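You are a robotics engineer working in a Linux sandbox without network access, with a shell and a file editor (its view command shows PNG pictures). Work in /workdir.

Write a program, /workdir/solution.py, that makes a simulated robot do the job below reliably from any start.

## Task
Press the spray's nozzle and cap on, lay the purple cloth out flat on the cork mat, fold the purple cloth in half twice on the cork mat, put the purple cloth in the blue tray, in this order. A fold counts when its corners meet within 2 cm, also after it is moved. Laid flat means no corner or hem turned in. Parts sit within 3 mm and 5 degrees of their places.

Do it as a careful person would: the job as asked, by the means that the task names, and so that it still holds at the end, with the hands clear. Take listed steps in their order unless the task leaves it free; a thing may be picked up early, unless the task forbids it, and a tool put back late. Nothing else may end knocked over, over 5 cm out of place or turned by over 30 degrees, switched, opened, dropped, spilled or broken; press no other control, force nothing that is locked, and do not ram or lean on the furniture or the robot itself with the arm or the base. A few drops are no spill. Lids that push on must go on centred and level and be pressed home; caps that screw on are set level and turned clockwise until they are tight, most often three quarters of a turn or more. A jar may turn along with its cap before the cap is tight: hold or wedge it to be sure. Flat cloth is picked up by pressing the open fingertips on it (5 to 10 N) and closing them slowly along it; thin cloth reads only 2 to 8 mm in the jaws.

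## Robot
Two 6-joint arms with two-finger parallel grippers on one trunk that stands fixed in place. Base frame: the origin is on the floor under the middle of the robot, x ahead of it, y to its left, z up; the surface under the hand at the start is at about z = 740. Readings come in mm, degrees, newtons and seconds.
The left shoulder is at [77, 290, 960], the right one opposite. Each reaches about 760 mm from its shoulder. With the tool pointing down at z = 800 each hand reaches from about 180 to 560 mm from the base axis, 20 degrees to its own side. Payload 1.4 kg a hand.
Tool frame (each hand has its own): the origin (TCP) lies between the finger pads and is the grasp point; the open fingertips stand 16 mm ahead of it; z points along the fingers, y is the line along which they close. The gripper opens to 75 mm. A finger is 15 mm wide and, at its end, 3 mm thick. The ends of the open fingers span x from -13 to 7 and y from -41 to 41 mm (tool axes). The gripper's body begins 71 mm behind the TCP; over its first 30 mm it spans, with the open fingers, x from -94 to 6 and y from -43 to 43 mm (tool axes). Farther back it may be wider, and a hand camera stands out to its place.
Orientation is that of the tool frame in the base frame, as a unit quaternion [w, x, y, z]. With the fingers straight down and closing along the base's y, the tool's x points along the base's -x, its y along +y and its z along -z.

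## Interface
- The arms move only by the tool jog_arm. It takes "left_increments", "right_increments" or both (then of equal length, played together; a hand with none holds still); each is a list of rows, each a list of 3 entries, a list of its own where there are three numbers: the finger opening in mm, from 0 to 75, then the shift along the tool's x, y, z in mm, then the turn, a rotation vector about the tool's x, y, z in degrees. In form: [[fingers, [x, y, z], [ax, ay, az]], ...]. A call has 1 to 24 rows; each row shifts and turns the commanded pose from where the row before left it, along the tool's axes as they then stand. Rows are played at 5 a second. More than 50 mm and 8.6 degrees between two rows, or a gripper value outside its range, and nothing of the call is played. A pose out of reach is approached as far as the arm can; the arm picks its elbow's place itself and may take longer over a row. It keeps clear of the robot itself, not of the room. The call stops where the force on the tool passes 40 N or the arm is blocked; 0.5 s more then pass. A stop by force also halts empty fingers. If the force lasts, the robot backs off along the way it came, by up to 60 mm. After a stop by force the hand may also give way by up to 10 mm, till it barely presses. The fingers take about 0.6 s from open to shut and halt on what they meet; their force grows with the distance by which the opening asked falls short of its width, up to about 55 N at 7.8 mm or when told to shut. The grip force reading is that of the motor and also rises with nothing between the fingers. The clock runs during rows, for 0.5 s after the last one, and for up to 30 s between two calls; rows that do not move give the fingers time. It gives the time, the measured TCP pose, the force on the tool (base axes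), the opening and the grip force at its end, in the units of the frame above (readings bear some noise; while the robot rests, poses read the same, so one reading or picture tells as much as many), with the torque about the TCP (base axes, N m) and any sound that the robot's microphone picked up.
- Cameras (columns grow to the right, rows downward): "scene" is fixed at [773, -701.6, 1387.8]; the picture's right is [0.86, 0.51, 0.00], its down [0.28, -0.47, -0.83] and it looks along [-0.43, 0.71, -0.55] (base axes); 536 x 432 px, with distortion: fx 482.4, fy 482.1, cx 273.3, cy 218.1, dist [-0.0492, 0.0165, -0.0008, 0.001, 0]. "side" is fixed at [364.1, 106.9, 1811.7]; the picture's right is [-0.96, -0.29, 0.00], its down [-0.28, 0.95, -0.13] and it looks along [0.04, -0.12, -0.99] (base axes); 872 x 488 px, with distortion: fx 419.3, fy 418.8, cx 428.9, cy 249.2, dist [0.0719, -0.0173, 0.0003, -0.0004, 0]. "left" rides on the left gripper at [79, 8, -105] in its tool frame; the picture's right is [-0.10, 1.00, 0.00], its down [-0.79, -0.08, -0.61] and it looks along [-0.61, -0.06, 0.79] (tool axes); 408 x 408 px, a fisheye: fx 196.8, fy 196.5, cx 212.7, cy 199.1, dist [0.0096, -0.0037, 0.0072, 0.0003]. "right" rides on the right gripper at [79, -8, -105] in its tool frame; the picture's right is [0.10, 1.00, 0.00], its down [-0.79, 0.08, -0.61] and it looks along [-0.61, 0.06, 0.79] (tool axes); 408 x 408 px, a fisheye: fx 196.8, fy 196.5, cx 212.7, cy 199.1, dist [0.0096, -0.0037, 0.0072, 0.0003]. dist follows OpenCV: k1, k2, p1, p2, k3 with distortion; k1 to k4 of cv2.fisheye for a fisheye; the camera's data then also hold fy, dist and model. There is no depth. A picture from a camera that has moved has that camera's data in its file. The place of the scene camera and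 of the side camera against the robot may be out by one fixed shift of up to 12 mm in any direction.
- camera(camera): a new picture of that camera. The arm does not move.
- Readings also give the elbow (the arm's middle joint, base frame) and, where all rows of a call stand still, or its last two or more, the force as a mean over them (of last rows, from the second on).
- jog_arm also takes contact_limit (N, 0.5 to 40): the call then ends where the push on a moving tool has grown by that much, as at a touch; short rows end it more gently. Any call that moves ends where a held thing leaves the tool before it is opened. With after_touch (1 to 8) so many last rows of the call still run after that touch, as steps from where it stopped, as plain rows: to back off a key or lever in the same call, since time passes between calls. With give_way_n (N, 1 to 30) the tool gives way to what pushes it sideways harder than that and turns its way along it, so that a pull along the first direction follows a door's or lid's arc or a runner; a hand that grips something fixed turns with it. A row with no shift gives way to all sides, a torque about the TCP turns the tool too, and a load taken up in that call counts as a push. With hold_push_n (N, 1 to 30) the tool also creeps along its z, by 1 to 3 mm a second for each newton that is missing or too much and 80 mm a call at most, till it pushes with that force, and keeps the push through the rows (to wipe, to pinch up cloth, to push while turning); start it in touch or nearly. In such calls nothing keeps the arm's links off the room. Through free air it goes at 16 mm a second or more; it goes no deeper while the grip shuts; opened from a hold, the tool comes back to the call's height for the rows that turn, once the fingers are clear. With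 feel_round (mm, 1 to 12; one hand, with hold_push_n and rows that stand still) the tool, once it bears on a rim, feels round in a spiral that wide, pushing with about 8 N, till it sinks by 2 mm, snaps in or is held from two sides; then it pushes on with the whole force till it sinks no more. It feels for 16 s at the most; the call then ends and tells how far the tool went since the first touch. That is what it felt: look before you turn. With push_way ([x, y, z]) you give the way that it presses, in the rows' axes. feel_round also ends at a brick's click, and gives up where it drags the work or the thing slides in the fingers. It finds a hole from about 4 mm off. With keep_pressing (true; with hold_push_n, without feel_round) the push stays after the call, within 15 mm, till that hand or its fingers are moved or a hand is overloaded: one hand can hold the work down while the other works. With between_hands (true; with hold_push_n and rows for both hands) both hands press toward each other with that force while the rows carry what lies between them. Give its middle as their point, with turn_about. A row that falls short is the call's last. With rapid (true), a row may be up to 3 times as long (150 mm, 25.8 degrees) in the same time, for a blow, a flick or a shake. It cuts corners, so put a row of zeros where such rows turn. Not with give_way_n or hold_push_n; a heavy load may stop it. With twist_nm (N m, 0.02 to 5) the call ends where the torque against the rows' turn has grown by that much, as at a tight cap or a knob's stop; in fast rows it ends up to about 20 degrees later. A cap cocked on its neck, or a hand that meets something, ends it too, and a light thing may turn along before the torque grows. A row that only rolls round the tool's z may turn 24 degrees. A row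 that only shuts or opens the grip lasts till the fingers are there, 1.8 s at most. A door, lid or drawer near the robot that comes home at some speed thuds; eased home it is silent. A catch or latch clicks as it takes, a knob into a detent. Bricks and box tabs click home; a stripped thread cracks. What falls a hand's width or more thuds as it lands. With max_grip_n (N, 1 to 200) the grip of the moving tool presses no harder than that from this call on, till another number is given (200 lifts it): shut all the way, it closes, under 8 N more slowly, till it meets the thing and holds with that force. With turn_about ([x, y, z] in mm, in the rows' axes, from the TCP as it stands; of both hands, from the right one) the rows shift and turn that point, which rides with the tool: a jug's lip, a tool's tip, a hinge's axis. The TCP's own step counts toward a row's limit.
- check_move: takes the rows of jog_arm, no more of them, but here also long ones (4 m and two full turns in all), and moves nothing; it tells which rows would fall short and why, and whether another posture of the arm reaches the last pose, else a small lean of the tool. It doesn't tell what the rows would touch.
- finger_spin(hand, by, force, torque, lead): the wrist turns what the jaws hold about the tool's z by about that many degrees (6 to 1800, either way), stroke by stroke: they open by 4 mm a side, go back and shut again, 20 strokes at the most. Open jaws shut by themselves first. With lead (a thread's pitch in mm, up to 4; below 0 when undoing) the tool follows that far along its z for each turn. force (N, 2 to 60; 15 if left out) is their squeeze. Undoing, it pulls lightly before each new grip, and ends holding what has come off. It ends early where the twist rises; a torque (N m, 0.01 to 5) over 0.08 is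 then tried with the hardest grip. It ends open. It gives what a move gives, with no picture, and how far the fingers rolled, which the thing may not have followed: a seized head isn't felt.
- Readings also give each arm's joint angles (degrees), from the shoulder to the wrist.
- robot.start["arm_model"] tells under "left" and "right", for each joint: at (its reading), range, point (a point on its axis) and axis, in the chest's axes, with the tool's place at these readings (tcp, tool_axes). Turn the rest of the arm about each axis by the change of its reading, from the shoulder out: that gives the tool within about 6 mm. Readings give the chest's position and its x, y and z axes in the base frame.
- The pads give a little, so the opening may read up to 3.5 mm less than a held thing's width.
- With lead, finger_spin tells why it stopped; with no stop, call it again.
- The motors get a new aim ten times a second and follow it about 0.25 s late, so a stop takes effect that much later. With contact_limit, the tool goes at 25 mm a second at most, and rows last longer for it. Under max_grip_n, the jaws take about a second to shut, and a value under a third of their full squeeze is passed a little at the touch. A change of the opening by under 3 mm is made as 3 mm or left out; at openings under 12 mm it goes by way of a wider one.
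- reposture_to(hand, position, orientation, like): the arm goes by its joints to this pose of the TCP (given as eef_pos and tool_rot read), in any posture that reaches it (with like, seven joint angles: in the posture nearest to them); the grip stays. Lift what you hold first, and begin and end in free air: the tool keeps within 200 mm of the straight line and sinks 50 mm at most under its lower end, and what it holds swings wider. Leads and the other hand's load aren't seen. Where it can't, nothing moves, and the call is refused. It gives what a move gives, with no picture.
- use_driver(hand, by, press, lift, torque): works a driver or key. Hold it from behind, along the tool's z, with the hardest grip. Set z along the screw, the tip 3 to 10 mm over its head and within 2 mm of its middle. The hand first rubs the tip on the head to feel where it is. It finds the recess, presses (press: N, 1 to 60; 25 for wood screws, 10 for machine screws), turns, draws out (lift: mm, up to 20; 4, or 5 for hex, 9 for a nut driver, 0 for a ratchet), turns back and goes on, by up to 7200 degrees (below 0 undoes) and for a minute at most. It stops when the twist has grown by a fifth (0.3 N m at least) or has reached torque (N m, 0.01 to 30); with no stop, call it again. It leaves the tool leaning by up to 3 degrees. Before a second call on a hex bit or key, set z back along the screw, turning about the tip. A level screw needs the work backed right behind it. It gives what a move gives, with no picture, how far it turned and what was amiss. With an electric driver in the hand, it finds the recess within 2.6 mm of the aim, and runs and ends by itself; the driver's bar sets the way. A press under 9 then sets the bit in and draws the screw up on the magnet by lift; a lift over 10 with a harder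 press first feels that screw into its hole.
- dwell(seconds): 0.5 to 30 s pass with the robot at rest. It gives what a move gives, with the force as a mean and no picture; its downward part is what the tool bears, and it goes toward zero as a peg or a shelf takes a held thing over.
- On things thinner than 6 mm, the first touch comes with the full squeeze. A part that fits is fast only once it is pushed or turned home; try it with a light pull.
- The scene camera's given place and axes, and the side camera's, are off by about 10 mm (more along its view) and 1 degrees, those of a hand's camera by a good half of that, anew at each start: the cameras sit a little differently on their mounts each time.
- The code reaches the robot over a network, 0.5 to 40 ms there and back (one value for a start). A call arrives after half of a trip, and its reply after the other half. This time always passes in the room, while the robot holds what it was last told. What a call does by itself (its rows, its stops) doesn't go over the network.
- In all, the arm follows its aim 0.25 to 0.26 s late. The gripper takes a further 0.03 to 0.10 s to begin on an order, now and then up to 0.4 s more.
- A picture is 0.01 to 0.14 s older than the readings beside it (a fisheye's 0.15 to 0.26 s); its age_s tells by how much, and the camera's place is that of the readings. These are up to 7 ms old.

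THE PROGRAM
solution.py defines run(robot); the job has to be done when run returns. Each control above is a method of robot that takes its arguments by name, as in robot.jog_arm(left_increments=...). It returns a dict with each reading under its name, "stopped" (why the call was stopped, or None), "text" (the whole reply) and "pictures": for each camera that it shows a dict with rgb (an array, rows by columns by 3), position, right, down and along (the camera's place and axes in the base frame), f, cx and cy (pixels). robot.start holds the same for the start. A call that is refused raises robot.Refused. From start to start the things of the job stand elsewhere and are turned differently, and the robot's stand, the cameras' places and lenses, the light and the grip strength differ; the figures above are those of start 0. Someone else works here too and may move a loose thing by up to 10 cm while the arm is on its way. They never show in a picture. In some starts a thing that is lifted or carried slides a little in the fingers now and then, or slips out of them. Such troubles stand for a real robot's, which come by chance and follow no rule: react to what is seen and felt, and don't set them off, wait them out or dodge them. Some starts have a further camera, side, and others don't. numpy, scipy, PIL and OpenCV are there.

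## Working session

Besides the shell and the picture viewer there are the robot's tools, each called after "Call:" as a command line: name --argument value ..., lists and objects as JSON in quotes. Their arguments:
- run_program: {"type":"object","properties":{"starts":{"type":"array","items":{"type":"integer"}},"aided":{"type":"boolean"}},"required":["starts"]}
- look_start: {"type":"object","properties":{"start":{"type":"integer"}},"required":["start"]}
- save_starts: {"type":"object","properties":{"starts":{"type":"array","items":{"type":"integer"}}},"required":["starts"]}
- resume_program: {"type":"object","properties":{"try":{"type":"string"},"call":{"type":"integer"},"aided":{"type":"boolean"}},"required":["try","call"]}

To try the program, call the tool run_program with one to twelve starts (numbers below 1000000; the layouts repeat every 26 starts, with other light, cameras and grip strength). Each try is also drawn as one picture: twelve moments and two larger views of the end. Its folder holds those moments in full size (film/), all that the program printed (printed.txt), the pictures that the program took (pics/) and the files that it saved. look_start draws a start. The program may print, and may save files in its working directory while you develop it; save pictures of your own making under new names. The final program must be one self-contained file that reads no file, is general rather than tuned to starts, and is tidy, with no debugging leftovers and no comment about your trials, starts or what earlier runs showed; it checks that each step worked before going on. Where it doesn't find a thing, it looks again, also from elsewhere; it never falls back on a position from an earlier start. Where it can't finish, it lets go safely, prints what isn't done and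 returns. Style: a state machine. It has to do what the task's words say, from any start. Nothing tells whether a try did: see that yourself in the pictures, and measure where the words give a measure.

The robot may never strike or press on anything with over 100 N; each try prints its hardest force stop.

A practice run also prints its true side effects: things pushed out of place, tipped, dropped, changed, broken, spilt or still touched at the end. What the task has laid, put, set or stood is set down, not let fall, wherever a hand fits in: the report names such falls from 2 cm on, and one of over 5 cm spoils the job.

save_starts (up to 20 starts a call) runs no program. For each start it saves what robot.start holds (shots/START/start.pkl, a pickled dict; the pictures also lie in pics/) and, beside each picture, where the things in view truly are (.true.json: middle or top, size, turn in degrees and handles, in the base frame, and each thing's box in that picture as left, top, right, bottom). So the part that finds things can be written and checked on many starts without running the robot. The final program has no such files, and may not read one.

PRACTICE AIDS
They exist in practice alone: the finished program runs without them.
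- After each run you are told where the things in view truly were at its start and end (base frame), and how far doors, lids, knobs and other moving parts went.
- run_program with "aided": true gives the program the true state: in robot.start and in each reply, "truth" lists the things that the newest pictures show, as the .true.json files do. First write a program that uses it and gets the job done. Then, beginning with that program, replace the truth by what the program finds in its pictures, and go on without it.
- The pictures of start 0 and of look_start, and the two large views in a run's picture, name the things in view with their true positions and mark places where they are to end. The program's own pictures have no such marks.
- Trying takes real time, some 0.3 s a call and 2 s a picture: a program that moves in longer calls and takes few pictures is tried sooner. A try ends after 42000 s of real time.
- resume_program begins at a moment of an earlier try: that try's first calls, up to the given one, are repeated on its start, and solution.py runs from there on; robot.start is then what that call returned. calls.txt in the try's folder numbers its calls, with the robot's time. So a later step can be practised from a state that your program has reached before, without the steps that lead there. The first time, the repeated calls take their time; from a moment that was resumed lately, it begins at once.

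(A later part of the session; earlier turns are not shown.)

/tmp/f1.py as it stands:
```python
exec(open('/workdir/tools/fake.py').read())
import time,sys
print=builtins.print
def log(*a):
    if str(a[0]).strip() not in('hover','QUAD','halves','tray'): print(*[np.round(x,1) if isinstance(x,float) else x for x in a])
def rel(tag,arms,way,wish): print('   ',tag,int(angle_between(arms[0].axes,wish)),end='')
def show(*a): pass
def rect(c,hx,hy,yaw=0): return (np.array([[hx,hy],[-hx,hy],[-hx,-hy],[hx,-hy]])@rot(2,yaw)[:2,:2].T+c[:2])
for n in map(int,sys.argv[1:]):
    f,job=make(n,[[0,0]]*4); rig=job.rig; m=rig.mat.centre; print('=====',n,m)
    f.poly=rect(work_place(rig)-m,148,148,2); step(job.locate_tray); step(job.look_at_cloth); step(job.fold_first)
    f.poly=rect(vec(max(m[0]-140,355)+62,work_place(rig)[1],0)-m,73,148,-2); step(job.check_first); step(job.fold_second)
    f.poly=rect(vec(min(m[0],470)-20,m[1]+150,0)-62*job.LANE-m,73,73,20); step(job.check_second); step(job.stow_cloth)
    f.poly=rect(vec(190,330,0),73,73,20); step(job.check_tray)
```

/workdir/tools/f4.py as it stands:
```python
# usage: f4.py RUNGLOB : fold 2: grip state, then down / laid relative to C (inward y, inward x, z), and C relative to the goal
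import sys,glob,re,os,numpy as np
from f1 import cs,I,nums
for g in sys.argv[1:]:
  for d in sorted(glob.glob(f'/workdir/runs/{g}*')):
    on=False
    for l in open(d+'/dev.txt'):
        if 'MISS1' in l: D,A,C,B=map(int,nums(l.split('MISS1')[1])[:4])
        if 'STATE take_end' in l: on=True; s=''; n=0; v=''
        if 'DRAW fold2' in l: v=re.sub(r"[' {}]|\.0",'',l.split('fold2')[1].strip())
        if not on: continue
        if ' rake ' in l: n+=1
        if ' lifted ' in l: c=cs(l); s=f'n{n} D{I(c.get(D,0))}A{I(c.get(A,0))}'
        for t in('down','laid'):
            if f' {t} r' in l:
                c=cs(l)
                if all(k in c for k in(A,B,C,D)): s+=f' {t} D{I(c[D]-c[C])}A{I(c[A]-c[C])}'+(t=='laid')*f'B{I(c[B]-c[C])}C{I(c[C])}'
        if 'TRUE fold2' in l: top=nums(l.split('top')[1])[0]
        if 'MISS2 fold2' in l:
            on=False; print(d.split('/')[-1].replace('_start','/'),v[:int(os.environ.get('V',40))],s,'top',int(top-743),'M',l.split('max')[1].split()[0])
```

Call:
run_program --starts '[4,8,14,15,21,12,16,18,20,22,23,25]' --aided true

```text
start 4: the program ran to its end; ended at 433 s after 404 calls; force stops 0; side effects: none; picture: runs/117_start4/film.png
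truly, at the start (base frame, mm): screen spray bottle middle [515.0, -283.0, 797.0], turned 98.0 degrees; black spray nozzle middle [438.0, -335.0, 748.0], turned 107.0 degrees; teal spray cap middle [590.0, -305.0, 753.0], turned -175.0 degrees; purple cloth middle [493.0, 298.0, 759.0], its own corners [[562.0, 332.0, 746.0], [539.0, 253.0, 741.0], [437.0, 276.0, 741.0], [420.0, 395.0, 741.0]], 26% lying open; cork mat top [538.0, -70.0, 743.0], turned -90.0 degrees; blue tray top [733.0, 260.0, 744.0], turned -90.0 degrees
truly, at the end (base frame, mm): screen spray bottle middle [595.0, -251.0, 764.0], turned 107.0 degrees; black spray nozzle middle [650.0, -235.0, 764.0], turned 107.0 degrees; teal spray cap middle [393.0, -163.0, 761.0], turned 158.0 degrees; purple cloth middle [493.0, 298.0, 759.0], its own corners [[562.0, 332.0, 746.0], [539.0, 253.0, 741.0], [437.0, 276.0, 741.0], [420.0, 395.0, 741.0]], 26% lying open; cork mat top [538.0, -70.0, 743.0], turned -90.0 degrees; blue tray top [733.0, 260.0, 744.0], turned -90.0 degrees; new display middle [491.0, -456.0, 755.0], turned -90.0 degrees; small parts board middle [563.0, -456.0, 746.0], turned -90.0 degrees

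start 8: the program ran to its end; ended at 1254 s after 902 calls; force stops 0; side effects: none; picture: runs/117_start8/film.png
truly, at the start (base frame, mm): screen spray bottle middle [421.0, -311.0, 797.0], turned 146.0 degrees; black spray nozzle middle [319.0, -321.0, 748.0], turned -52.0 degrees; teal spray cap middle [642.0, -341.0, 753.0], turned -154.0 degrees; purple cloth middle [400.0, 219.0, 758.0], its own corners [[483.0, 238.0, 741.0], [443.0, 160.0, 741.0], [324.0, 205.0, 741.0], [348.0, 337.0, 741.0]], 30% lying open; cork mat top [438.0, -70.0, 743.0], turned -90.0 degrees; blue tray top [633.0, 260.0, 744.0], turned -90.0 degrees; new display middle [391.0, -456.0, 755.0], turned -90.0 degrees; cracked display middle [458.0, -607.0, 775.0], turned -90.0 degrees; small parts board middle [463.0, -456.0, 746.0], turned -90.0 degrees; blue keypad cover middle [458.0, -633.0, 777.0], turned -90.0 degrees
truly, at the end (base frame, mm): screen spray bottle middle [422.0, -312.0, 797.0], turned 146.0 degrees; teal spray cap middle [422.0, -312.0, 850.0], turned 69.0 degrees; purple cloth middle [367.0, -72.0, 746.0], its own corners [[444.0, -208.0, 744.0], [421.0, 82.0, 753.0], [432.0, 72.0, 752.0], [441.0, -203.0, 750.0]], 50% lying open; cork mat top [438.0, -70.0, 743.0], turned -90.0 degrees; blue tray top [633.0, 262.0, 744.0], turned -90.0 degrees; new display middle [391.0, -456.0, 755.0], turned -90.0 degrees; small parts board middle [463.0, -456.0, 746.0], turned -90.0 degrees; blue tray middle [633.0, 262.0, 755.0], turned -90.0 degrees

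start 14: the program ran to its end; ended at 1273 s after 916 calls; force stops 0; side effects: none; picture: runs/117_start14/film.png
truly, at the start (base frame, mm): screen spray bottle middle [409.0, -350.0, 797.0], turned 107.0 degrees; black spray nozzle middle [627.0, -317.0, 748.0], turned -90.0 degrees; teal spray cap middle [512.0, -310.0, 753.0], turned -104.0 degrees; purple cloth middle [468.0, 234.0, 758.0], its own corners [[550.0, 239.0, 741.0], [497.0, 161.0, 742.0], [394.0, 242.0, 741.0], [462.0, 338.0, 741.0]], 26% lying open; cork mat top [538.0, -70.0, 743.0], turned -90.0 degrees; blue tray top [733.0, 260.0, 744.0], turned -90.0 degrees; new display middle [491.0, -456.0, 755.0], turned -90.0 degrees; cracked display middle [558.0, -607.0, 775.0], turned -90.0 degrees; small parts board middle [563.0, -456.0, 746.0], turned -90.0 degrees; blue keypad cover middle [558.0, -633.0, 777.0], turned -90.0 degrees
truly, at the end (base frame, mm): screen spray bottle middle [409.0, -350.0, 797.0], turned 107.0 degrees; teal spray cap middle [409.0, -350.0, 850.0], turned -39.0 degrees; purple cloth middle [535.0, -42.0, 749.0], its own corners [[413.0, 107.0, 758.0], [411.0, -142.0, 744.0], [675.0, -186.0, 750.0], [641.0, 87.0, 744.0]], 84% lying open; cork mat top [538.0, -70.0, 743.0], turned -90.0 degrees; blue tray top [735.0, 268.0, 744.0], turned -92.0 degrees; blue tray middle [735.0, 268.0, 755.0], turned -92.0 degrees; small parts board middle [563.0, -456.0, 746.0], turned -90.0 degrees; new display middle [491.0, -456.0, 755.0], turned -90.0 degrees

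start 15: the program ran to its end; ended at 1290 s after 906 calls; force stops 9, the hardest at 61 N; side effects: none; picture: runs/117_start15/film.png
truly, at the start (base frame, mm): screen spray bottle middle [508.0, -316.0, 797.0], turned 51.0 degrees; black spray nozzle middle [395.0, -326.0, 748.0], turned -157.0 degrees; teal spray cap middle [304.0, -304.0, 753.0], turned -119.0 degrees; purple cloth middle [384.0, 272.0, 759.0], its own corners [[462.0, 310.0, 755.0], [441.0, 230.0, 741.0], [299.0, 249.0, 741.0], [302.0, 367.0, 751.0]], 29% lying open; cork mat top [438.0, -70.0, 743.0], turned -90.0 degrees; blue tray top [633.0, 260.0, 744.0], turned -90.0 degrees; new display middle [391.0, -456.0, 755.0], turned -90.0 degrees; cracked display middle [458.0, -607.0, 775.0], turned -90.0 degrees; blue keypad cover middle [458.0, -633.0, 777.0], turned -90.0 degrees; small parts board middle [463.0, -456.0, 746.0], turned -90.0 degrees
truly, at the end (base frame, mm): screen spray bottle middle [509.0, -318.0, 797.0], turned 51.0 degrees; teal spray cap middle [509.0, -318.0, 850.0], turned 131.0 degrees; purple cloth middle [454.0, -44.0, 745.0], its own corners [[305.0, -190.0, 757.0], [592.0, -183.0, 749.0], [600.0, 103.0, 753.0], [318.0, 92.0, 760.0]], 97% lying open; cork mat top [438.0, -70.0, 743.0], turned -90.0 degrees; blue tray top [636.0, 268.0, 744.0], turned -91.0 degrees; new display middle [391.0, -456.0, 755.0], turned -90.0 degrees; small parts board middle [463.0, -456.0, 746.0], turned -90.0 degrees; blue tray middle [636.0, 268.0, 755.0], turned -91.0 degrees; cracked display middle [458.0, -607.0, 775.0], turned -90.0 degrees

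start 21: the program ran to its end; ended at 1298 s after 930 calls; force stops 0; side effects: none; picture: runs/117_start21/film.png
truly, at the start (base frame, mm): screen spray bottle middle [459.0, -352.0, 797.0], turned 105.0 degrees; black spray nozzle middle [360.0, -349.0, 748.0], turned -110.0 degrees; teal spray cap middle [541.0, -288.0, 753.0], turned -133.0 degrees; purple cloth middle [468.0, 273.0, 759.0], its own corners [[557.0, 279.0, 749.0], [516.0, 208.0, 741.0], [399.0, 274.0, 741.0], [425.0, 387.0, 741.0]], 31% lying open; cork mat top [538.0, -70.0, 743.0], turned -90.0 degrees; blue tray top [733.0, 260.0, 744.0], turned -90.0 degrees; new display middle [491.0, -456.0, 755.0], turned -90.0 degrees; cracked display middle [558.0, -607.0, 775.0], turned -90.0 degrees; blue keypad cover middle [558.0, -633.0, 777.0], turned -90.0 degrees; small parts board middle [563.0, -456.0, 746.0], turned -90.0 degrees
truly, at the end (base frame, mm): screen spray bottle middle [460.0, -353.0, 797.0], turned 105.0 degrees; teal spray cap middle [460.0, -353.0, 850.0], turned 107.0 degrees; purple cloth middle [443.0, -56.0, 746.0], its own corners [[491.0, 73.0, 775.0], [471.0, -202.0, 760.0], [499.0, -200.0, 747.0], [499.0, 87.0, 753.0]], 45% lying open; cork mat top [538.0, -70.0, 743.0], turned -90.0 degrees; blue tray top [733.0, 261.0, 744.0], turned -90.0 degrees; new display middle [491.0, -456.0, 755.0], turned -90.0 degrees; small parts board middle [563.0, -456.0, 746.0], turned -90.0 degrees; blue tray middle [733.0, 261.0, 755.0], turned -90.0 degrees; cracked display middle [558.0, -607.0, 775.0], turned -90.0 degrees; blue keypad cover middle [558.0, -633.0, 777.0], turned -90.0 degrees

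start 12: the program ran to its end; ended at 1283 s after 917 calls; force stops 0; side effects: none; picture: runs/117_start12/film.png
truly, at the start (base frame, mm): screen spray bottle middle [421.0, -286.0, 797.0], turned 59.0 degrees; black spray nozzle middle [697.0, -268.0, 748.0], turned -175.0 degrees; teal spray cap middle [570.0, -238.0, 753.0], turned 137.0 degrees; purple cloth middle [417.0, 320.0, 758.0], its own corners [[500.0, 334.0, 741.0], [463.0, 258.0, 742.0], [325.0, 313.0, 741.0], [362.0, 434.0, 741.0]], 30% lying open; cork mat top [488.0, -20.0, 743.0], turned -90.0 degrees; blue tray top [683.0, 310.0, 744.0], turned -90.0 degrees; new display middle [441.0, -406.0, 755.0], turned -90.0 degrees; cracked display middle [508.0, -557.0, 775.0], turned -90.0 degrees; blue keypad cover middle [508.0, -583.0, 777.0], turned -90.0 degrees; small parts board middle [513.0, -406.0, 746.0], turned -90.0 degrees
truly, at the end (base frame, mm): screen spray bottle middle [462.0, -216.0, 763.0], turned 157.0 degrees; teal spray cap middle [481.0, -166.0, 766.0], turned 159.0 degrees; purple cloth middle [495.0, -16.0, 746.0], its own corners [[347.0, 129.0, 744.0], [357.0, -164.0, 744.0], [640.0, -160.0, 749.0], [636.0, 126.0, 760.0]], 96% lying open; cork mat top [488.0, -20.0, 743.0], turned -90.0 degrees; blue tray top [683.0, 310.0, 744.0], turned -90.0 degrees; new display middle [441.0, -406.0, 755.0], turned -90.0 degrees; small parts board middle [513.0, -406.0, 746.0], turned -90.0 degrees; blue tray middle [683.0, 310.0, 755.0], turned -90.0 degrees; cracked display middle [508.0, -557.0, 775.0], turned -90.0 degrees

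start 16: the program ran to its end; ended at 1252 s after 1024 calls; force stops 0; side effects: none; picture: runs/117_start16/film.png
truly, at the start (base frame, mm): screen spray bottle middle [425.0, -261.0, 797.0], turned 76.0 degrees; black spray nozzle middle [394.0, -315.0, 748.0], turned -15.0 degrees; teal spray cap middle [343.0, -309.0, 753.0], turned 44.0 degrees; purple cloth middle [433.0, 327.0, 758.0], its own corners [[515.0, 337.0, 750.0], [482.0, 262.0, 742.0], [354.0, 322.0, 741.0], [361.0, 436.0, 741.0]], 29% lying open; cork mat top [488.0, -20.0, 743.0], turned -90.0 degrees; blue tray top [683.0, 310.0, 744.0], turned -90.0 degrees; new display middle [441.0, -406.0, 755.0], turned -90.0 degrees
truly, at the end (base frame, mm): screen spray bottle middle [425.0, -261.0, 797.0], turned 76.0 degrees; teal spray cap middle [425.0, -261.0, 850.0], turned 157.0 degrees; purple cloth middle [394.0, 24.0, 746.0], its own corners [[457.0, 171.0, 746.0], [468.0, -120.0, 750.0], [464.0, -124.0, 750.0], [451.0, 162.0, 759.0]], 49% lying open; cork mat top [488.0, -20.0, 743.0], turned -90.0 degrees; blue tray top [683.0, 310.0, 744.0], turned -90.0 degrees; new display middle [441.0, -406.0, 755.0], turned -90.0 degrees; small parts board middle [513.0, -406.0, 746.0], turned -90.0 degrees; blue tray middle [683.0, 310.0, 755.0], turned -90.0 degrees

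start 18: the program ran to its end; ended at 1279 s after 938 calls; force stops 0; side effects: none; picture: runs/117_start18/film.png
truly, at the start (base frame, mm): screen spray bottle middle [549.0, -191.0, 797.0], turned 0.0 degrees; black spray nozzle middle [313.0, -230.0, 748.0], turned 25.0 degrees; teal spray cap middle [471.0, -260.0, 753.0], turned 61.0 degrees; purple cloth middle [378.0, 318.0, 758.0], its own corners [[451.0, 365.0, 742.0], [455.0, 282.0, 743.0], [313.0, 261.0, 741.0], [305.0, 397.0, 741.0]], 29% lying open; cork mat top [438.0, 30.0, 743.0], turned -90.0 degrees; blue tray top [633.0, 360.0, 744.0], turned -90.0 degrees; new display middle [391.0, -356.0, 755.0], turned -90.0 degrees; cracked display middle [458.0, -507.0, 775.0], turned -90.0 degrees; blue keypad cover middle [458.0, -533.0, 777.0], turned -90.0 degrees; small parts board middle [463.0, -356.0, 746.0], turned -90.0 degrees; red scrap tray middle [463.0, -701.0, 752.0], turned -90.0 degrees
truly, at the end (base frame, mm): screen spray bottle middle [548.0, -189.0, 797.0], turned 3.0 degrees; teal spray cap middle [548.0, -189.0, 850.0], turned -65.0 degrees; purple cloth middle [412.0, 21.0, 753.0], its own corners [[473.0, 150.0, 744.0], [467.0, -86.0, 751.0], [456.0, -123.0, 764.0], [422.0, 157.0, 757.0]], 34% lying open; cork mat top [438.0, 30.0, 743.0], turned -90.0 degrees; blue tray top [633.0, 360.0, 744.0], turned -90.0 degrees; small parts board middle [463.0, -356.0, 746.0], turned -90.0 degrees; new display middle [391.0, -356.0, 755.0], turned -90.0 degrees; cracked display middle [458.0, -507.0, 775.0], turned -90.0 degrees; blue keypad cover middle [458.0, -533.0, 777.0], turned -90.0 degrees

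start 20: the program ran to its end; ended at 1293 s after 925 calls; force stops 0; side effects: none; picture: runs/117_start20/film.png
truly, at the start (base frame, mm): screen spray bottle middle [487.0, -238.0, 797.0], turned 52.0 degrees; black spray nozzle middle [279.0, -306.0, 748.0], turned 18.0 degrees; teal spray cap middle [318.0, -258.0, 753.0], turned 170.0 degrees; purple cloth middle [396.0, 328.0, 759.0], its own corners [[471.0, 355.0, 751.0], [472.0, 278.0, 745.0], [331.0, 305.0, 741.0], [322.0, 425.0, 741.0]], 29% lying open; cork mat top [438.0, 30.0, 743.0], turned -90.0 degrees; blue tray top [633.0, 360.0, 744.0], turned -90.0 degrees; new display middle [391.0, -356.0, 755.0], turned -90.0 degrees; cracked display middle [458.0, -507.0, 775.0], turned -90.0 degrees; blue keypad cover middle [458.0, -533.0, 777.0], turned -90.0 degrees; small parts board middle [463.0, -356.0, 746.0], turned -90.0 degrees; red scrap tray middle [463.0, -701.0, 752.0], turned -90.0 degrees
truly, at the end (base frame, mm): screen spray bottle middle [486.0, -237.0, 797.0], turned 52.0 degrees; teal spray cap middle [486.0, -237.0, 850.0], turned 127.0 degrees; purple cloth middle [507.0, 15.0, 753.0], its own corners [[613.0, 168.0, 749.0], [410.0, 64.0, 744.0], [579.0, -87.0, 744.0], [591.0, -110.0, 751.0]], 53% lying open; cork mat top [438.0, 30.0, 743.0], turned -90.0 degrees; blue tray top [633.0, 360.0, 744.0], turned -90.0 degrees; blue tray middle [633.0, 360.0, 755.0], turned -90.0 degrees; small parts board middle [463.0, -356.0, 746.0], turned -90.0 degrees; new display middle [391.0, -356.0, 755.0], turned -90.0 degrees; cracked display middle [458.0, -507.0, 775.0], turned -90.0 degrees; keypad cellphone leaflet middle [697.0, -533.0, 873.0],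 turned -90.0 degrees; blue keypad cover middle [458.0, -533.0, 777.0], turned -90.0 degrees

start 22: the program ran to its end; ended at 1267 s after 915 calls; force stops 0; side effects: cl cloth is still touched; picture: runs/117_start22/film.png
truly, at the start (base frame, mm): screen spray bottle middle [429.0, -356.0, 797.0], turned 12.0 degrees; black spray nozzle middle [617.0, -339.0, 748.0], turned -179.0 degrees; teal spray cap middle [500.0, -283.0, 753.0], turned -92.0 degrees; purple cloth middle [456.0, 290.0, 759.0], its own corners [[534.0, 313.0, 741.0], [506.0, 236.0, 741.0], [391.0, 260.0, 742.0], [380.0, 394.0, 741.0]], 28% lying open; cork mat top [538.0, -70.0, 743.0], turned -90.0 degrees; blue tray top [733.0, 260.0, 744.0], turned -90.0 degrees; new display middle [491.0, -456.0, 755.0], turned -90.0 degrees; steel display retainer middle [558.0, -607.0, 775.0], turned -90.0 degrees; cracked display middle [558.0, -607.0, 775.0], turned -90.0 degrees; blue keypad cover middle [558.0, -633.0, 777.0], turned -90.0 degrees; small parts board middle [563.0, -456.0, 746.0], turned -90.0 degrees
truly, at the end (base frame, mm): screen spray bottle middle [428.0, -356.0, 797.0], turned 12.0 degrees; teal spray cap middle [428.0, -356.0, 850.0], turned 78.0 degrees; purple cloth middle [463.0, -64.0, 748.0], its own corners [[516.0, 43.0, 798.0], [513.0, 44.0, 778.0], [532.0, -201.0, 744.0], [519.0, -200.0, 764.0]], 47% lying open; cork mat top [538.0, -70.0, 743.0], turned -90.0 degrees; blue tray top [733.0, 264.0, 744.0], turned -91.0 degrees; blue tray middle [733.0, 264.0, 755.0], turned -91.0 degrees

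start 23: the program ran to its end; ended at 1279 s after 932 calls; force stops 0; side effects: none; picture: runs/117_start23/film.png
truly, at the start (base frame, mm): screen spray bottle middle [651.0, -265.0, 797.0], turned -25.0 degrees; black spray nozzle middle [417.0, -266.0, 748.0], turned 78.0 degrees; teal spray cap middle [362.0, -373.0, 753.0], turned -177.0 degrees; purple cloth middle [456.0, 295.0, 758.0], its own corners [[540.0, 304.0, 741.0], [505.0, 225.0, 747.0], [371.0, 290.0, 741.0], [474.0, 379.0, 744.0]], 26% lying open; cork mat top [488.0, -20.0, 743.0], turned -90.0 degrees; blue tray top [683.0, 310.0, 744.0], turned -90.0 degrees; new display middle [441.0, -406.0, 755.0], turned -90.0 degrees; steel display retainer middle [508.0, -557.0, 775.0], turned -90.0 degrees; cracked display middle [508.0, -557.0, 775.0], turned -90.0 degrees; blue keypad cover middle [508.0, -583.0, 777.0], turned -90.0 degrees; small parts board middle [513.0, -406.0, 746.0], turned -90.0 degrees
truly, at the end (base frame, mm): screen spray bottle middle [652.0, -264.0, 797.0], turned -25.0 degrees; teal spray cap middle [652.0, -264.0, 850.0], turned 80.0 degrees; purple cloth middle [523.0, -2.0, 749.0], its own corners [[592.0, -181.0, 757.0], [390.0, -2.0, 748.0], [602.0, 184.0, 760.0], [439.0, 6.0, 756.0]], 49% lying open; cork mat top [488.0, -20.0, 743.0], turned -90.0 degrees; blue tray top [685.0, 314.0, 744.0], turned -90.0 degrees; blue tray middle [685.0, 314.0, 755.0], turned -90.0 degrees; small parts board middle [513.0, -406.0, 746.0], turned -90.0 degrees; new display middle [441.0, -406.0, 755.0], turned -90.0 degrees; steel display retainer middle [508.0, -557.0, 775.0], turned -90.0 degrees; cracked display middle [508.0, -557.0,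 775.0], turned -90.0 degrees; blue keypad cover middle [508.0, -583.0, 777.0], turned -90.0 degrees; keypad cellphone leaflet middle [747.0, -583.0, 873.0], turned -90.0 degrees

start 25: the program ran to its end; ended at 1296 s after 969 calls; force stops 0; side effects: none; picture: runs/117_start25/film.png
truly, at the start (base frame, mm): screen spray bottle middle [569.0, -258.0, 797.0], turned -57.0 degrees; black spray nozzle middle [456.0, -266.0, 748.0], turned 65.0 degrees; teal spray cap middle [392.0, -280.0, 753.0], turned 72.0 degrees; purple cloth middle [419.0, 310.0, 760.0], its own corners [[486.0, 360.0, 741.0], [466.0, 270.0, 741.0], [346.0, 292.0, 741.0], [361.0, 407.0, 742.0]], 25% lying open; cork mat top [488.0, -20.0, 743.0], turned -90.0 degrees; blue tray top [683.0, 310.0, 744.0], turned -90.0 degrees; new display middle [441.0, -406.0, 755.0], turned -90.0 degrees; cracked display middle [508.0, -557.0, 775.0], turned -90.0 degrees; blue keypad cover middle [508.0, -583.0, 777.0], turned -90.0 degrees; small parts board middle [513.0, -406.0, 746.0], turned -90.0 degrees
truly, at the end (base frame, mm): screen spray bottle middle [571.0, -259.0, 797.0], turned -57.0 degrees; teal spray cap middle [571.0, -259.0, 850.0], turned -104.0 degrees; purple cloth middle [407.0, -19.0, 752.0], its own corners [[438.0, 4.0, 748.0], [548.0, 86.0, 744.0], [368.0, 126.0, 744.0], [380.0, -134.0, 744.0]], 51% lying open; cork mat top [488.0, -20.0, 743.0], turned -90.0 degrees; blue tray top [683.0, 311.0, 744.0], turned -90.0 degrees; new display middle [441.0, -406.0, 755.0], turned -90.0 degrees; small parts board middle [513.0, -406.0, 746.0], turned -90.0 degrees; blue tray middle [683.0, 311.0, 755.0], turned -90.0 degrees; cracked display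 middle [508.0, -557.0, 775.0], turned -90.0 degrees
```

```bash
cd /workdir; python3 tools/sp.py 117_ 2>&1 | cut -c1-330 | head -40; python3 tools/line.py 117_ 2>&1 | cut -c1-420 | head -30
```

```text
117/4 take(35,18)[2,11] push79 (1.2,0.5)+ NOZ0.0 turn(10,22>-85,22)[1,6] turn(95,48>-105,-42)[1,8] take(25,15)[4,15] push79 !re_it_was_seen@260 !g_on_the_bench@277 !g_on_the_bench@293 !g_on_the_bench@309 !g_on_the_bench@325 !g_on_the_bench@341 !g_on_the_bench@357 !g_on_the_bench@373 !g_on_the_bench@389
117/8 take(0,15) !re_it_was_seen@72 take(-25,10)[2,12] push-80 (-0.1,0.8)+ NOZ0.2 turn(115,-30>-70,-10)[-1,11] turn(20,48>90,-42)[-0,8] take(25,10)[3,13] push-30 (-0.6,-0.9)+ CAP0.2 =386s
117/12 take(0,38)[4,12] take(29,10)[2,11] push89 (-0.0,-0.4)+ NOZ-0.7 turn(125,-18>20,-18)[4,10] turn(20,48>80,-42)[1,8] take(29,10)[2,14] push49 (-5.5,0.0)+ CAP-0.5 =371s
117/14 take(0,20)[7,14] push-100 (0.7,1.2)- (0.5,0.6)+ NOZ0.6 turn(75,-38>-65,50)[-3,10] take(20,15)[3,14] push-95 (0.2,0.7)+ CAP0.7 =306s
117/15 take(0,10)[1,10] push74 (1.2,-0.9)- (0.9,-0.3)+ NOZ0.2 turn(59,-42>-65,48)[-5,16] take(25,10)[2,12] push34 (-0.0,1.1)+ CAP0.6 =305s
117/16 take(-80,7)[2,11] push69 (0.5,-0.7)+ NOZ0.1 turn(44,45>90,-45)[2,7] take(29,15)[3,14] push94 (0.7,-0.4)+ CAP0.1 =282s
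117/18 take(14,18) !re_it_was_seen@72 take(9,18)[3,12] push14 (1.6,0.5)+ NOZ0.0 turn(59,42>-95,-48)[1,7] take(29,18)[2,14] push55 (0.8,-0.6)+ CAP0.2 =312s
117/20 take(-14,10)[2,11] push29 (0.5,0.5)+ NOZ0.0 turn(-10,-22>-55,50)[3,10] take(29,10)[2,11] push34 (1.7,0.1)+ CAP0.4 =280s
117/21 take(-5,15)[2,11] push-95 (1.0,0.4)+ NOZ0.3 turn(-40,45>110,45)[1,6] turn(20,48>-105,-42)[1,8] take(25,15)[4,14] push-115 (0.4,0.5)+ CAP-0.1 =340s
117/22 take(-5,22)[3,11] take(20,10)[3,11] push0 (-0.1,0.1)+ NOZ-0.3 turn(-90,45>95,-45)[1,8] take(20,10)[3,15] push0 (0.9,0.3)+ CAP-0.1 =326s
117/23 take(5,38)[4,11] push-14 (2.0,-0.1)- (2.3,0.1)+ NOZ1.3 turn(4,-35>-59,50)[1,13] take(25,38)[5,13] push-14 (2.0,1.0)+ CAP1.1 =328s
117/25 take(5,20)[4,12] push-25 (1.3,0.0)+ NOZ-0.1 turn(70,45>-105,-45)[1,7] !of_the_fingers@167 turn(90,48>-105,-42)[1,7] take(20,20)[4,14] push35 (1.5,0.0)+ CAP0.1 =328s
117/4 !_not_where_it_was_seen !_standing_on_the_bench !_standing_on_the_bench !_standing_on_the_bench !_standing_on_the_bench !_standing_on_the_bench !_standing_on_the_bench !_standing_on_the_bench !_standing_on_the_bench
117/8 !_not_where_it_was_seen 30 F 45 R !_(it_left_the_fingers) 46 p< 52 p> 54 p< 91 R> 98 R< 98 |807s M1[-14,7,-1][-9,0,-8] M2:19 T20 F 44 R< 59 R> 98 |1058s !_now_the_measured_one) 44 R< 80 R> 96 |1200s M1[-11,10,1][3,-5,-6]
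117/12 30 F 36 R> 85 R< 83 R> 86 R< 84 R> 80 F 53 R> 85 R< 88 R !_(it_left_the_fingers) 39 p< 54 R> 79 R< 93 R> 94 R< 96 R> 94 R<
117/14 26 F 32 R< 48 R> 84 R< 99 |516s M1[-15,9,0][-20,0,-4] M2:30 T26 F 34 R> 33 p< 64 R< 96 |847s M1[-2,9,1][12,-4,-11] M2:27 T30 F 22 R< 64 R !_(it_left_the_fingers) 48 p< 47 p>
117/15 29 F 28 R !_now_the_measured_one) 32 p< 43 R> 73 R< 95 R> 97 |652s M1[-31,14,0][8,15,-6] p> 86 R< 98 |802s M1[-12,13,5][-3,7,-6] M2:60 F 34 R> 90 R !_did_not_get_the_cloth 91 R> 94 R< 95 |1143s M1[-17,13,-9][-29,7,-3] p> 54 R<
117/16 29 F 24 R< 41 R> 94 |442s M1[6,9,-13][4,4,0] !not_get_over_the_cloth M1[6,9,-13][4,4,0] !not_get_over_the_cloth M1[6,9,-13][4,4,0] !not_get_over_the_cloth M1[6,9,-13][4,4,0] !not_get_over_the_cloth M1[6,9,-13][4,4,0] !not_get_over_the_cloth M1[6,9,-13][4,4,0] !not_get_over_the_cloth M1[6,9,-13][4,4,0] !not_get_over_the_cloth M1[6,9,-13][4,4,0] !not_get_over_the_cloth M1[6,9,-13][4,4,0] !not_get_over_the_cloth 
117/18 !_not_where_it_was_seen 29 F 32 R< 51 R> 97 |487s M1[16,7,-5][18,-19,-40] p> 44 R< 71 R> 98 R< 99 |756s M1[-9,8,5][-2,5,-5] M2:23 T17 DONE F 34 R< 39 R< 61 R< 96 p> 98 |1167s M1[-2,19,-12][-4,7,-22] M2:48 F
117/20 29 F 38 R> 46 R< 82 R> 82 R< 86 R> 81 R< 83 F 34 R< 49 R> 88 R< 96 R> 96 |899s M1[11,9,-11][34,2,-6] p> 84 R< 99 |1057s M1[49,29,-7][-30,12,9] p> 91 R< 97 |1203s M1[-42,18,5][4,2,-10] p>
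117/21 31 F 25 R !_not_where_it_was_seen 25 p< 36 R> 95 R !_now_the_measured_one) 44 p< 55 R> 94 |719s M1[0,1,-10][16,4,-14] M2:40 F 34 R> 94 R< 96 |944s M1[-23,23,0][-20,5,-1] p> 90 R< 96 |1094s M1[-28,14,-4][-5,-8,-11] p> 51 R< 98 |1247s
117/22 28 F 35 R< 43 R> 63 p> 90 R< 85 R> 94 |650s M1[-12,22,-7][-13,7,-12] p> 97 |748s M1[0,2,-4][9,12,1] p> 55 R> 97 |901s M1[0,17,-11][-2,-2,-11] p> 95 |997s M1[4,-4,3][4,9,0] p> 51 R< 88 R> 96 |1208s M1[-3,6,-5][12,1,-20]
117/23 26 F 31 R< 45 R> 59 R< 97 |546s M1[-32,29,0][-16,6,-2] p> 55 R< 96 R> 99 |746s M1[-17,23,-2][7,13,-6] p> 98 |843s M1[22,20,-12][52,0,1] p> 82 R< 99 |1004s M1[4,2,-2][-4,4,-1] M2:18 T18 DONE F 35 R< 50 R>
117/25 !ped_out_of_the_fingers 25 F 32 R> 36 p< 29 p> 61 R< 92 R> 92 R< 96 |718s M1[-6,11,-5][16,-4,-21] p> 54 R> 98 |862s M1[-20,1,-11][-17,-1,-3] M2:232 F 37 R< 61 R> 97 |1085s M1[-14,11,7][15,4,-10] M2:23 T19 F 20 R<
```

```bash
cd /workdir && V=8 python3 tools/f1.py 117_ 2>&1 | sed -E 's/ s\[[^]]*\]//g; s/ b\[[^]]*\]/ b/g' | cut -c1-150 | head -50;  V=20 tools/py tools/f4.py 117_ 2>&1 | cut -c1-200 | head -40
```

```text
117/14 0.99 sw1:24  | w1.8 g[1,-17,10] dn[6,6] ld[-16,9,0] b[2,1] | w1.3 g[1,-1,11] dn[13,6] ld[-20,1,4] b[-6,-3]
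117/14 0.96 sw1:24  | w1.4 g[1,-6,1] dn[9,18] ld[-3,9,-1] b[7,-4] | w1.8 g[5,6,14] dn[23,7] ld[12,3,11] b[-14,0]
117/15 0.97 sw1:24  | w2.1 g[1,-5,9] dn[7,17] ld[-31,14,0] b[2,0] | w1.0 g[0,-7,4] dn[13,-7] ld[8,-15,6] b[-2,4]
117/15 0.98 sw1:8  | w1.8 g[1,7,15] dn[5,27] ld[-12,13,-5] b[2,0] | w1.8 g[1,-16,8] dn[10,-15] ld[-4,-7,6] b[-2,2]
117/15 0.95 sw1:24  | w1.4 g[1,2,10] dn[9,21] ld[-16,14,9] b[3,-1] | w1.8 g[1,-15,12] dn[6,-11] ld[-28,-10,3] b[1,-2]
117/16 0.94 sw1:24  | w1.8 g[0,-9,-1] dn[14,10] ld[6,9,13] b[2,-3] | w2.1 g[1,-11,1] dn[13,-10] ld[4,-4,0] b[1,-5]
117/18 0.97 sw1:8  | w1.6 g[1,-4,-3] dn[8,18] ld[16,8,5] b[7,-5] | w2.0 g[0,-16,13] dn[13,-10] ld[19,18,40] b[1,-4]
117/18 0.99 sw1:24  | w1.9 g[1,-9,8] dn[10,14] ld[-9,7,-5] b[4,-4] | w1.8 g[0,-3,9] dn[9,-4] ld[-2,-5,5] b[1,2]
117/18 0.98 sw1:24  | w1.8 g[0,-3,3] dn[9,17] ld[0,19,12] b[0,2] | w2.2 g[0,-16,0] dn[14,-14] ld[-3,-7,22] b[-2,2]
117/20 0.96 sw1:8  | w1.7 g[0,-15,-7] dn[12,8] ld[11,9,11] b[2,-2] | w1.7 g[0,-4,0] dn[16,0] ld[34,-2,6] b[0,0]
117/20 0.99 sw1:24  | w1.7 g[1,2,15] dn[4,23] ld[50,26,7] b[4,0] | w1.7 g[0,-12,8] dn[3,-20] ld[-30,-13,-9] b[6,12]
117/20 0.97 sw1:8  | w1.7 g[0,-9,10] dn[5,12] ld[-42,17,-5] b[3,-1] | w2.0 g[0,-2,3] dn[12,0] ld[4,-2,10] b[0,0]
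117/21 0.94 sw1:8  | w1.6 g[3,-13,11] dn[9,2] ld[0,1,10] b[2,4] | w2.0 g[0,-2,1] dn[15,3] ld[16,-2,14] b[-3,-3]
117/21 0.96 sw1:24  | w1.6 g[3,3,14] dn[8,30] ld[-23,23,0] b[4,0] | w2.0 g[3,-7,6] dn[13,-3] ld[-20,-5,1] b[-5,4]
117/21 0.96 sw1:24  | w1.6 g[3,-2,12] dn[10,23] ld[-29,13,4] b[1,-3] | w1.6 g[1,-1,2] dn[15,0] ld[-5,8,11] b[1,-3]
117/22 0.94 sw1:24  | w1.9 g[0,-4,1] dn[11,19] ld[-12,22,7] b[3,-1] | w2.6 g[0,-12,0] dn[12,-7] ld[-14,-6,12] b[5,-4]
117/22 0.97 sw1:24  | w1.5 g[0,-10,-1] dn[15,0] ld[0,2,4] b[1,6] | w1.9 g[3,-12,8] dn[16,-12] ld[9,-12,-1] b[-8,-1]
117/22 0.97 sw1:24  | w1.9 g[1,-1,1] dn[13,18] ld[-2,17,11] b[0,-1] | w2.2 g[5,-9,13] dn[8,-9] ld[-2,2,11] b[0,-1]
117/22 0.95 sw1:8  | w1.9 g[1,-12,-1] dn[12,-4] ld[4,-4,-3] b[-5,8] | w1.5 g[2,-12,7] dn[18,-14] ld[4,-9,0] b[-3,0]
117/22 0.96 sw1:24  | w1.9 g[3,-16,13] dn[9,4] ld[-3,6,5] b[3,-2] | w1.9 g[2,-3,2] dn[21,2] ld[12,-1,20] b[-9,-1]
117/23 0.97 sw1:24  | w1.5 g[1,5,15] dn[7,29] ld[-32,28,0] b[1,3] | w2.2 g[0,-13,5] dn[8,-1] ld[-16,-6,2] b[1,-2]
117/23 0.99 sw1:24  | w1.5 g[1,-7,10] dn[5,13] ld[-16,24,2] b[4,0] | w1.1 g[0,-7,1] dn[8,-4] ld[7,-13,6] b[2,-3]
117/23 0.98 sw1:24  | w2.0 g[0,-6,10] dn[13,15] ld[22,20,12] b[4,0] | w1.8 g[-2,-10,-4] dn[16,-5] ld[52,1,-1] b[3,-4]
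117/23 0.99 sw1:24  | w1.8 g[0,-15,4] dn[18,4] ld[4,3,2] b[1,0] | w1.8 g[1,-12,10] dn[6,-9] ld[-4,-4,1] b[2,0]
117/25 0.96 sw1:8  | w1.8 g[1,-4,3] dn[9,16] ld[-7,10,5] b[1,-3] | w2.2 g[0,-11,0] dn[14,-12] ld[16,3,21] b[-12,4]
117/25 0.98 sw1:24  | w1.8 g[-1,-18,3] dn[11,-3] ld[-20,0,11] b[1,1] | w1.6 g[1,-10,11] dn[1,2] ld[-17,2,3] b[4,-11]
117/25 0.97 sw1:8  | w1.9 g[1,-2,0] dn[7,19] ld[-14,10,-7] b[3,-10] | w1.9 g[1,-5,-1] dn[15,-5] ld[14,-4,10] b[-2,1]
117/8 0.98 sw1:8  | w1.8 g[2,-2,17] dn[4,19] ld[-14,7,1] b[7,-2] | w1.5 g[1,-17,8] dn[10,-10] ld[-9,0,8] b[0,-1]
117/8 0.96 sw1:8  | w1.5 g[0,-14,-1] dn[6,9] ld[-11,10,-1] b[8,-5] | w2.4 g[0,3,14] dn[17,13] ld[3,5,6] b[-2,-6]
l 29 g [1,-6,8] [1,6,9] miss [-9,10,4] [13,6,7] top [-5,8,7] [12,7,6] bottom [2,-1,1] [1,3,0]
r 29 g [1,-10,6] [1,7,7] miss [3,-4,6] [13,7,7] top [-1,-3,8] [10,3,6] bottom [0,-1,1] [3,3,0]
117/14 sw2:28,dip2:0.9 n1 D[-1,7,7]A[-1,-20,13] down D[8,3,23]A[9,-25,22] laid D[-6,-3,8]A[-13,-27,1]B[5,-25,4]C[7,19,1] top 24 M 30
117/14 sw2:10,dip2:1.6 n1 D[-10,-7,-2]A[-1,-14,18] down D[20,10,15]A[4,-1,24] laid D[13,9,23]A[-8,-2,11]B[6,3,6]C[9,-1,1] top 24 M 27
117/15 sw2:10,dip2:0.9 n1 D[-10,-10,-7]A[-11,-13,-35] down D[25,3,12]A[39,27,4] laid D[12,2,4]A[42,30,5]B[-4,-9,4]C[8,5,1] top 32 M 60
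117/18 sw2:28,dip2:1.6 n1 D[-2,-17,4]A[-1,-26,7] down D[10,-6,17]A[10,-15,13] laid D[-3,-3,14]A[10,-14,16]B[3,-4,0]C[14,3,1] top 31 M 23
117/18 sw2:28,dip2:0.9 n1 D[-3,-6,4]A[2,-1,1] down D[10,-20,16]A[-2,3,17] laid D[-20,-10,14]A[-14,14,0]B[-6,-32,14]C[7,28,1] top 40 M 48
117/21 sw2:28,dip2:0.9 n1 D[-2,-6,-1]A[0,-17,16] down D[8,18,13]A[0,2,22] laid D[-28,2,10]A[-39,-7,0]B[-13,1,0]C[13,-3,1] top 19 M 40
117/23 sw2:10,dip2:0.9 n1 D[-6,-13,-2]A[-2,-5,-2] down D[29,-1,11]A[21,7,11] laid D[4,-4,18]A[6,1,13]B[-2,-4,2]C[5,4,1] top 24 M 18
117/25 sw2:28,dip2:1.6 n1 D[-49,6,-38]A[-2,-6,-2] top 46 M 232
117/25 sw2:28,dip2:1.6 n1 D[-3,2,12]A[-2,-15,10] down D[-5,25,22]A[-1,9,17] laid D[-7,17,13]A[-2,3,13]B[1,13,9]C[19,-9,1] top 23 M 23
117/8 sw2:10,dip2:1.6 n1 D[-2,-1,12]A[-1,-23,13] down D[18,-1,25]A[18,-22,21] laid D[6,0,10]A[0,-16,1]B[0,-8,0]C[-1,11,1] top 28 M 19
```

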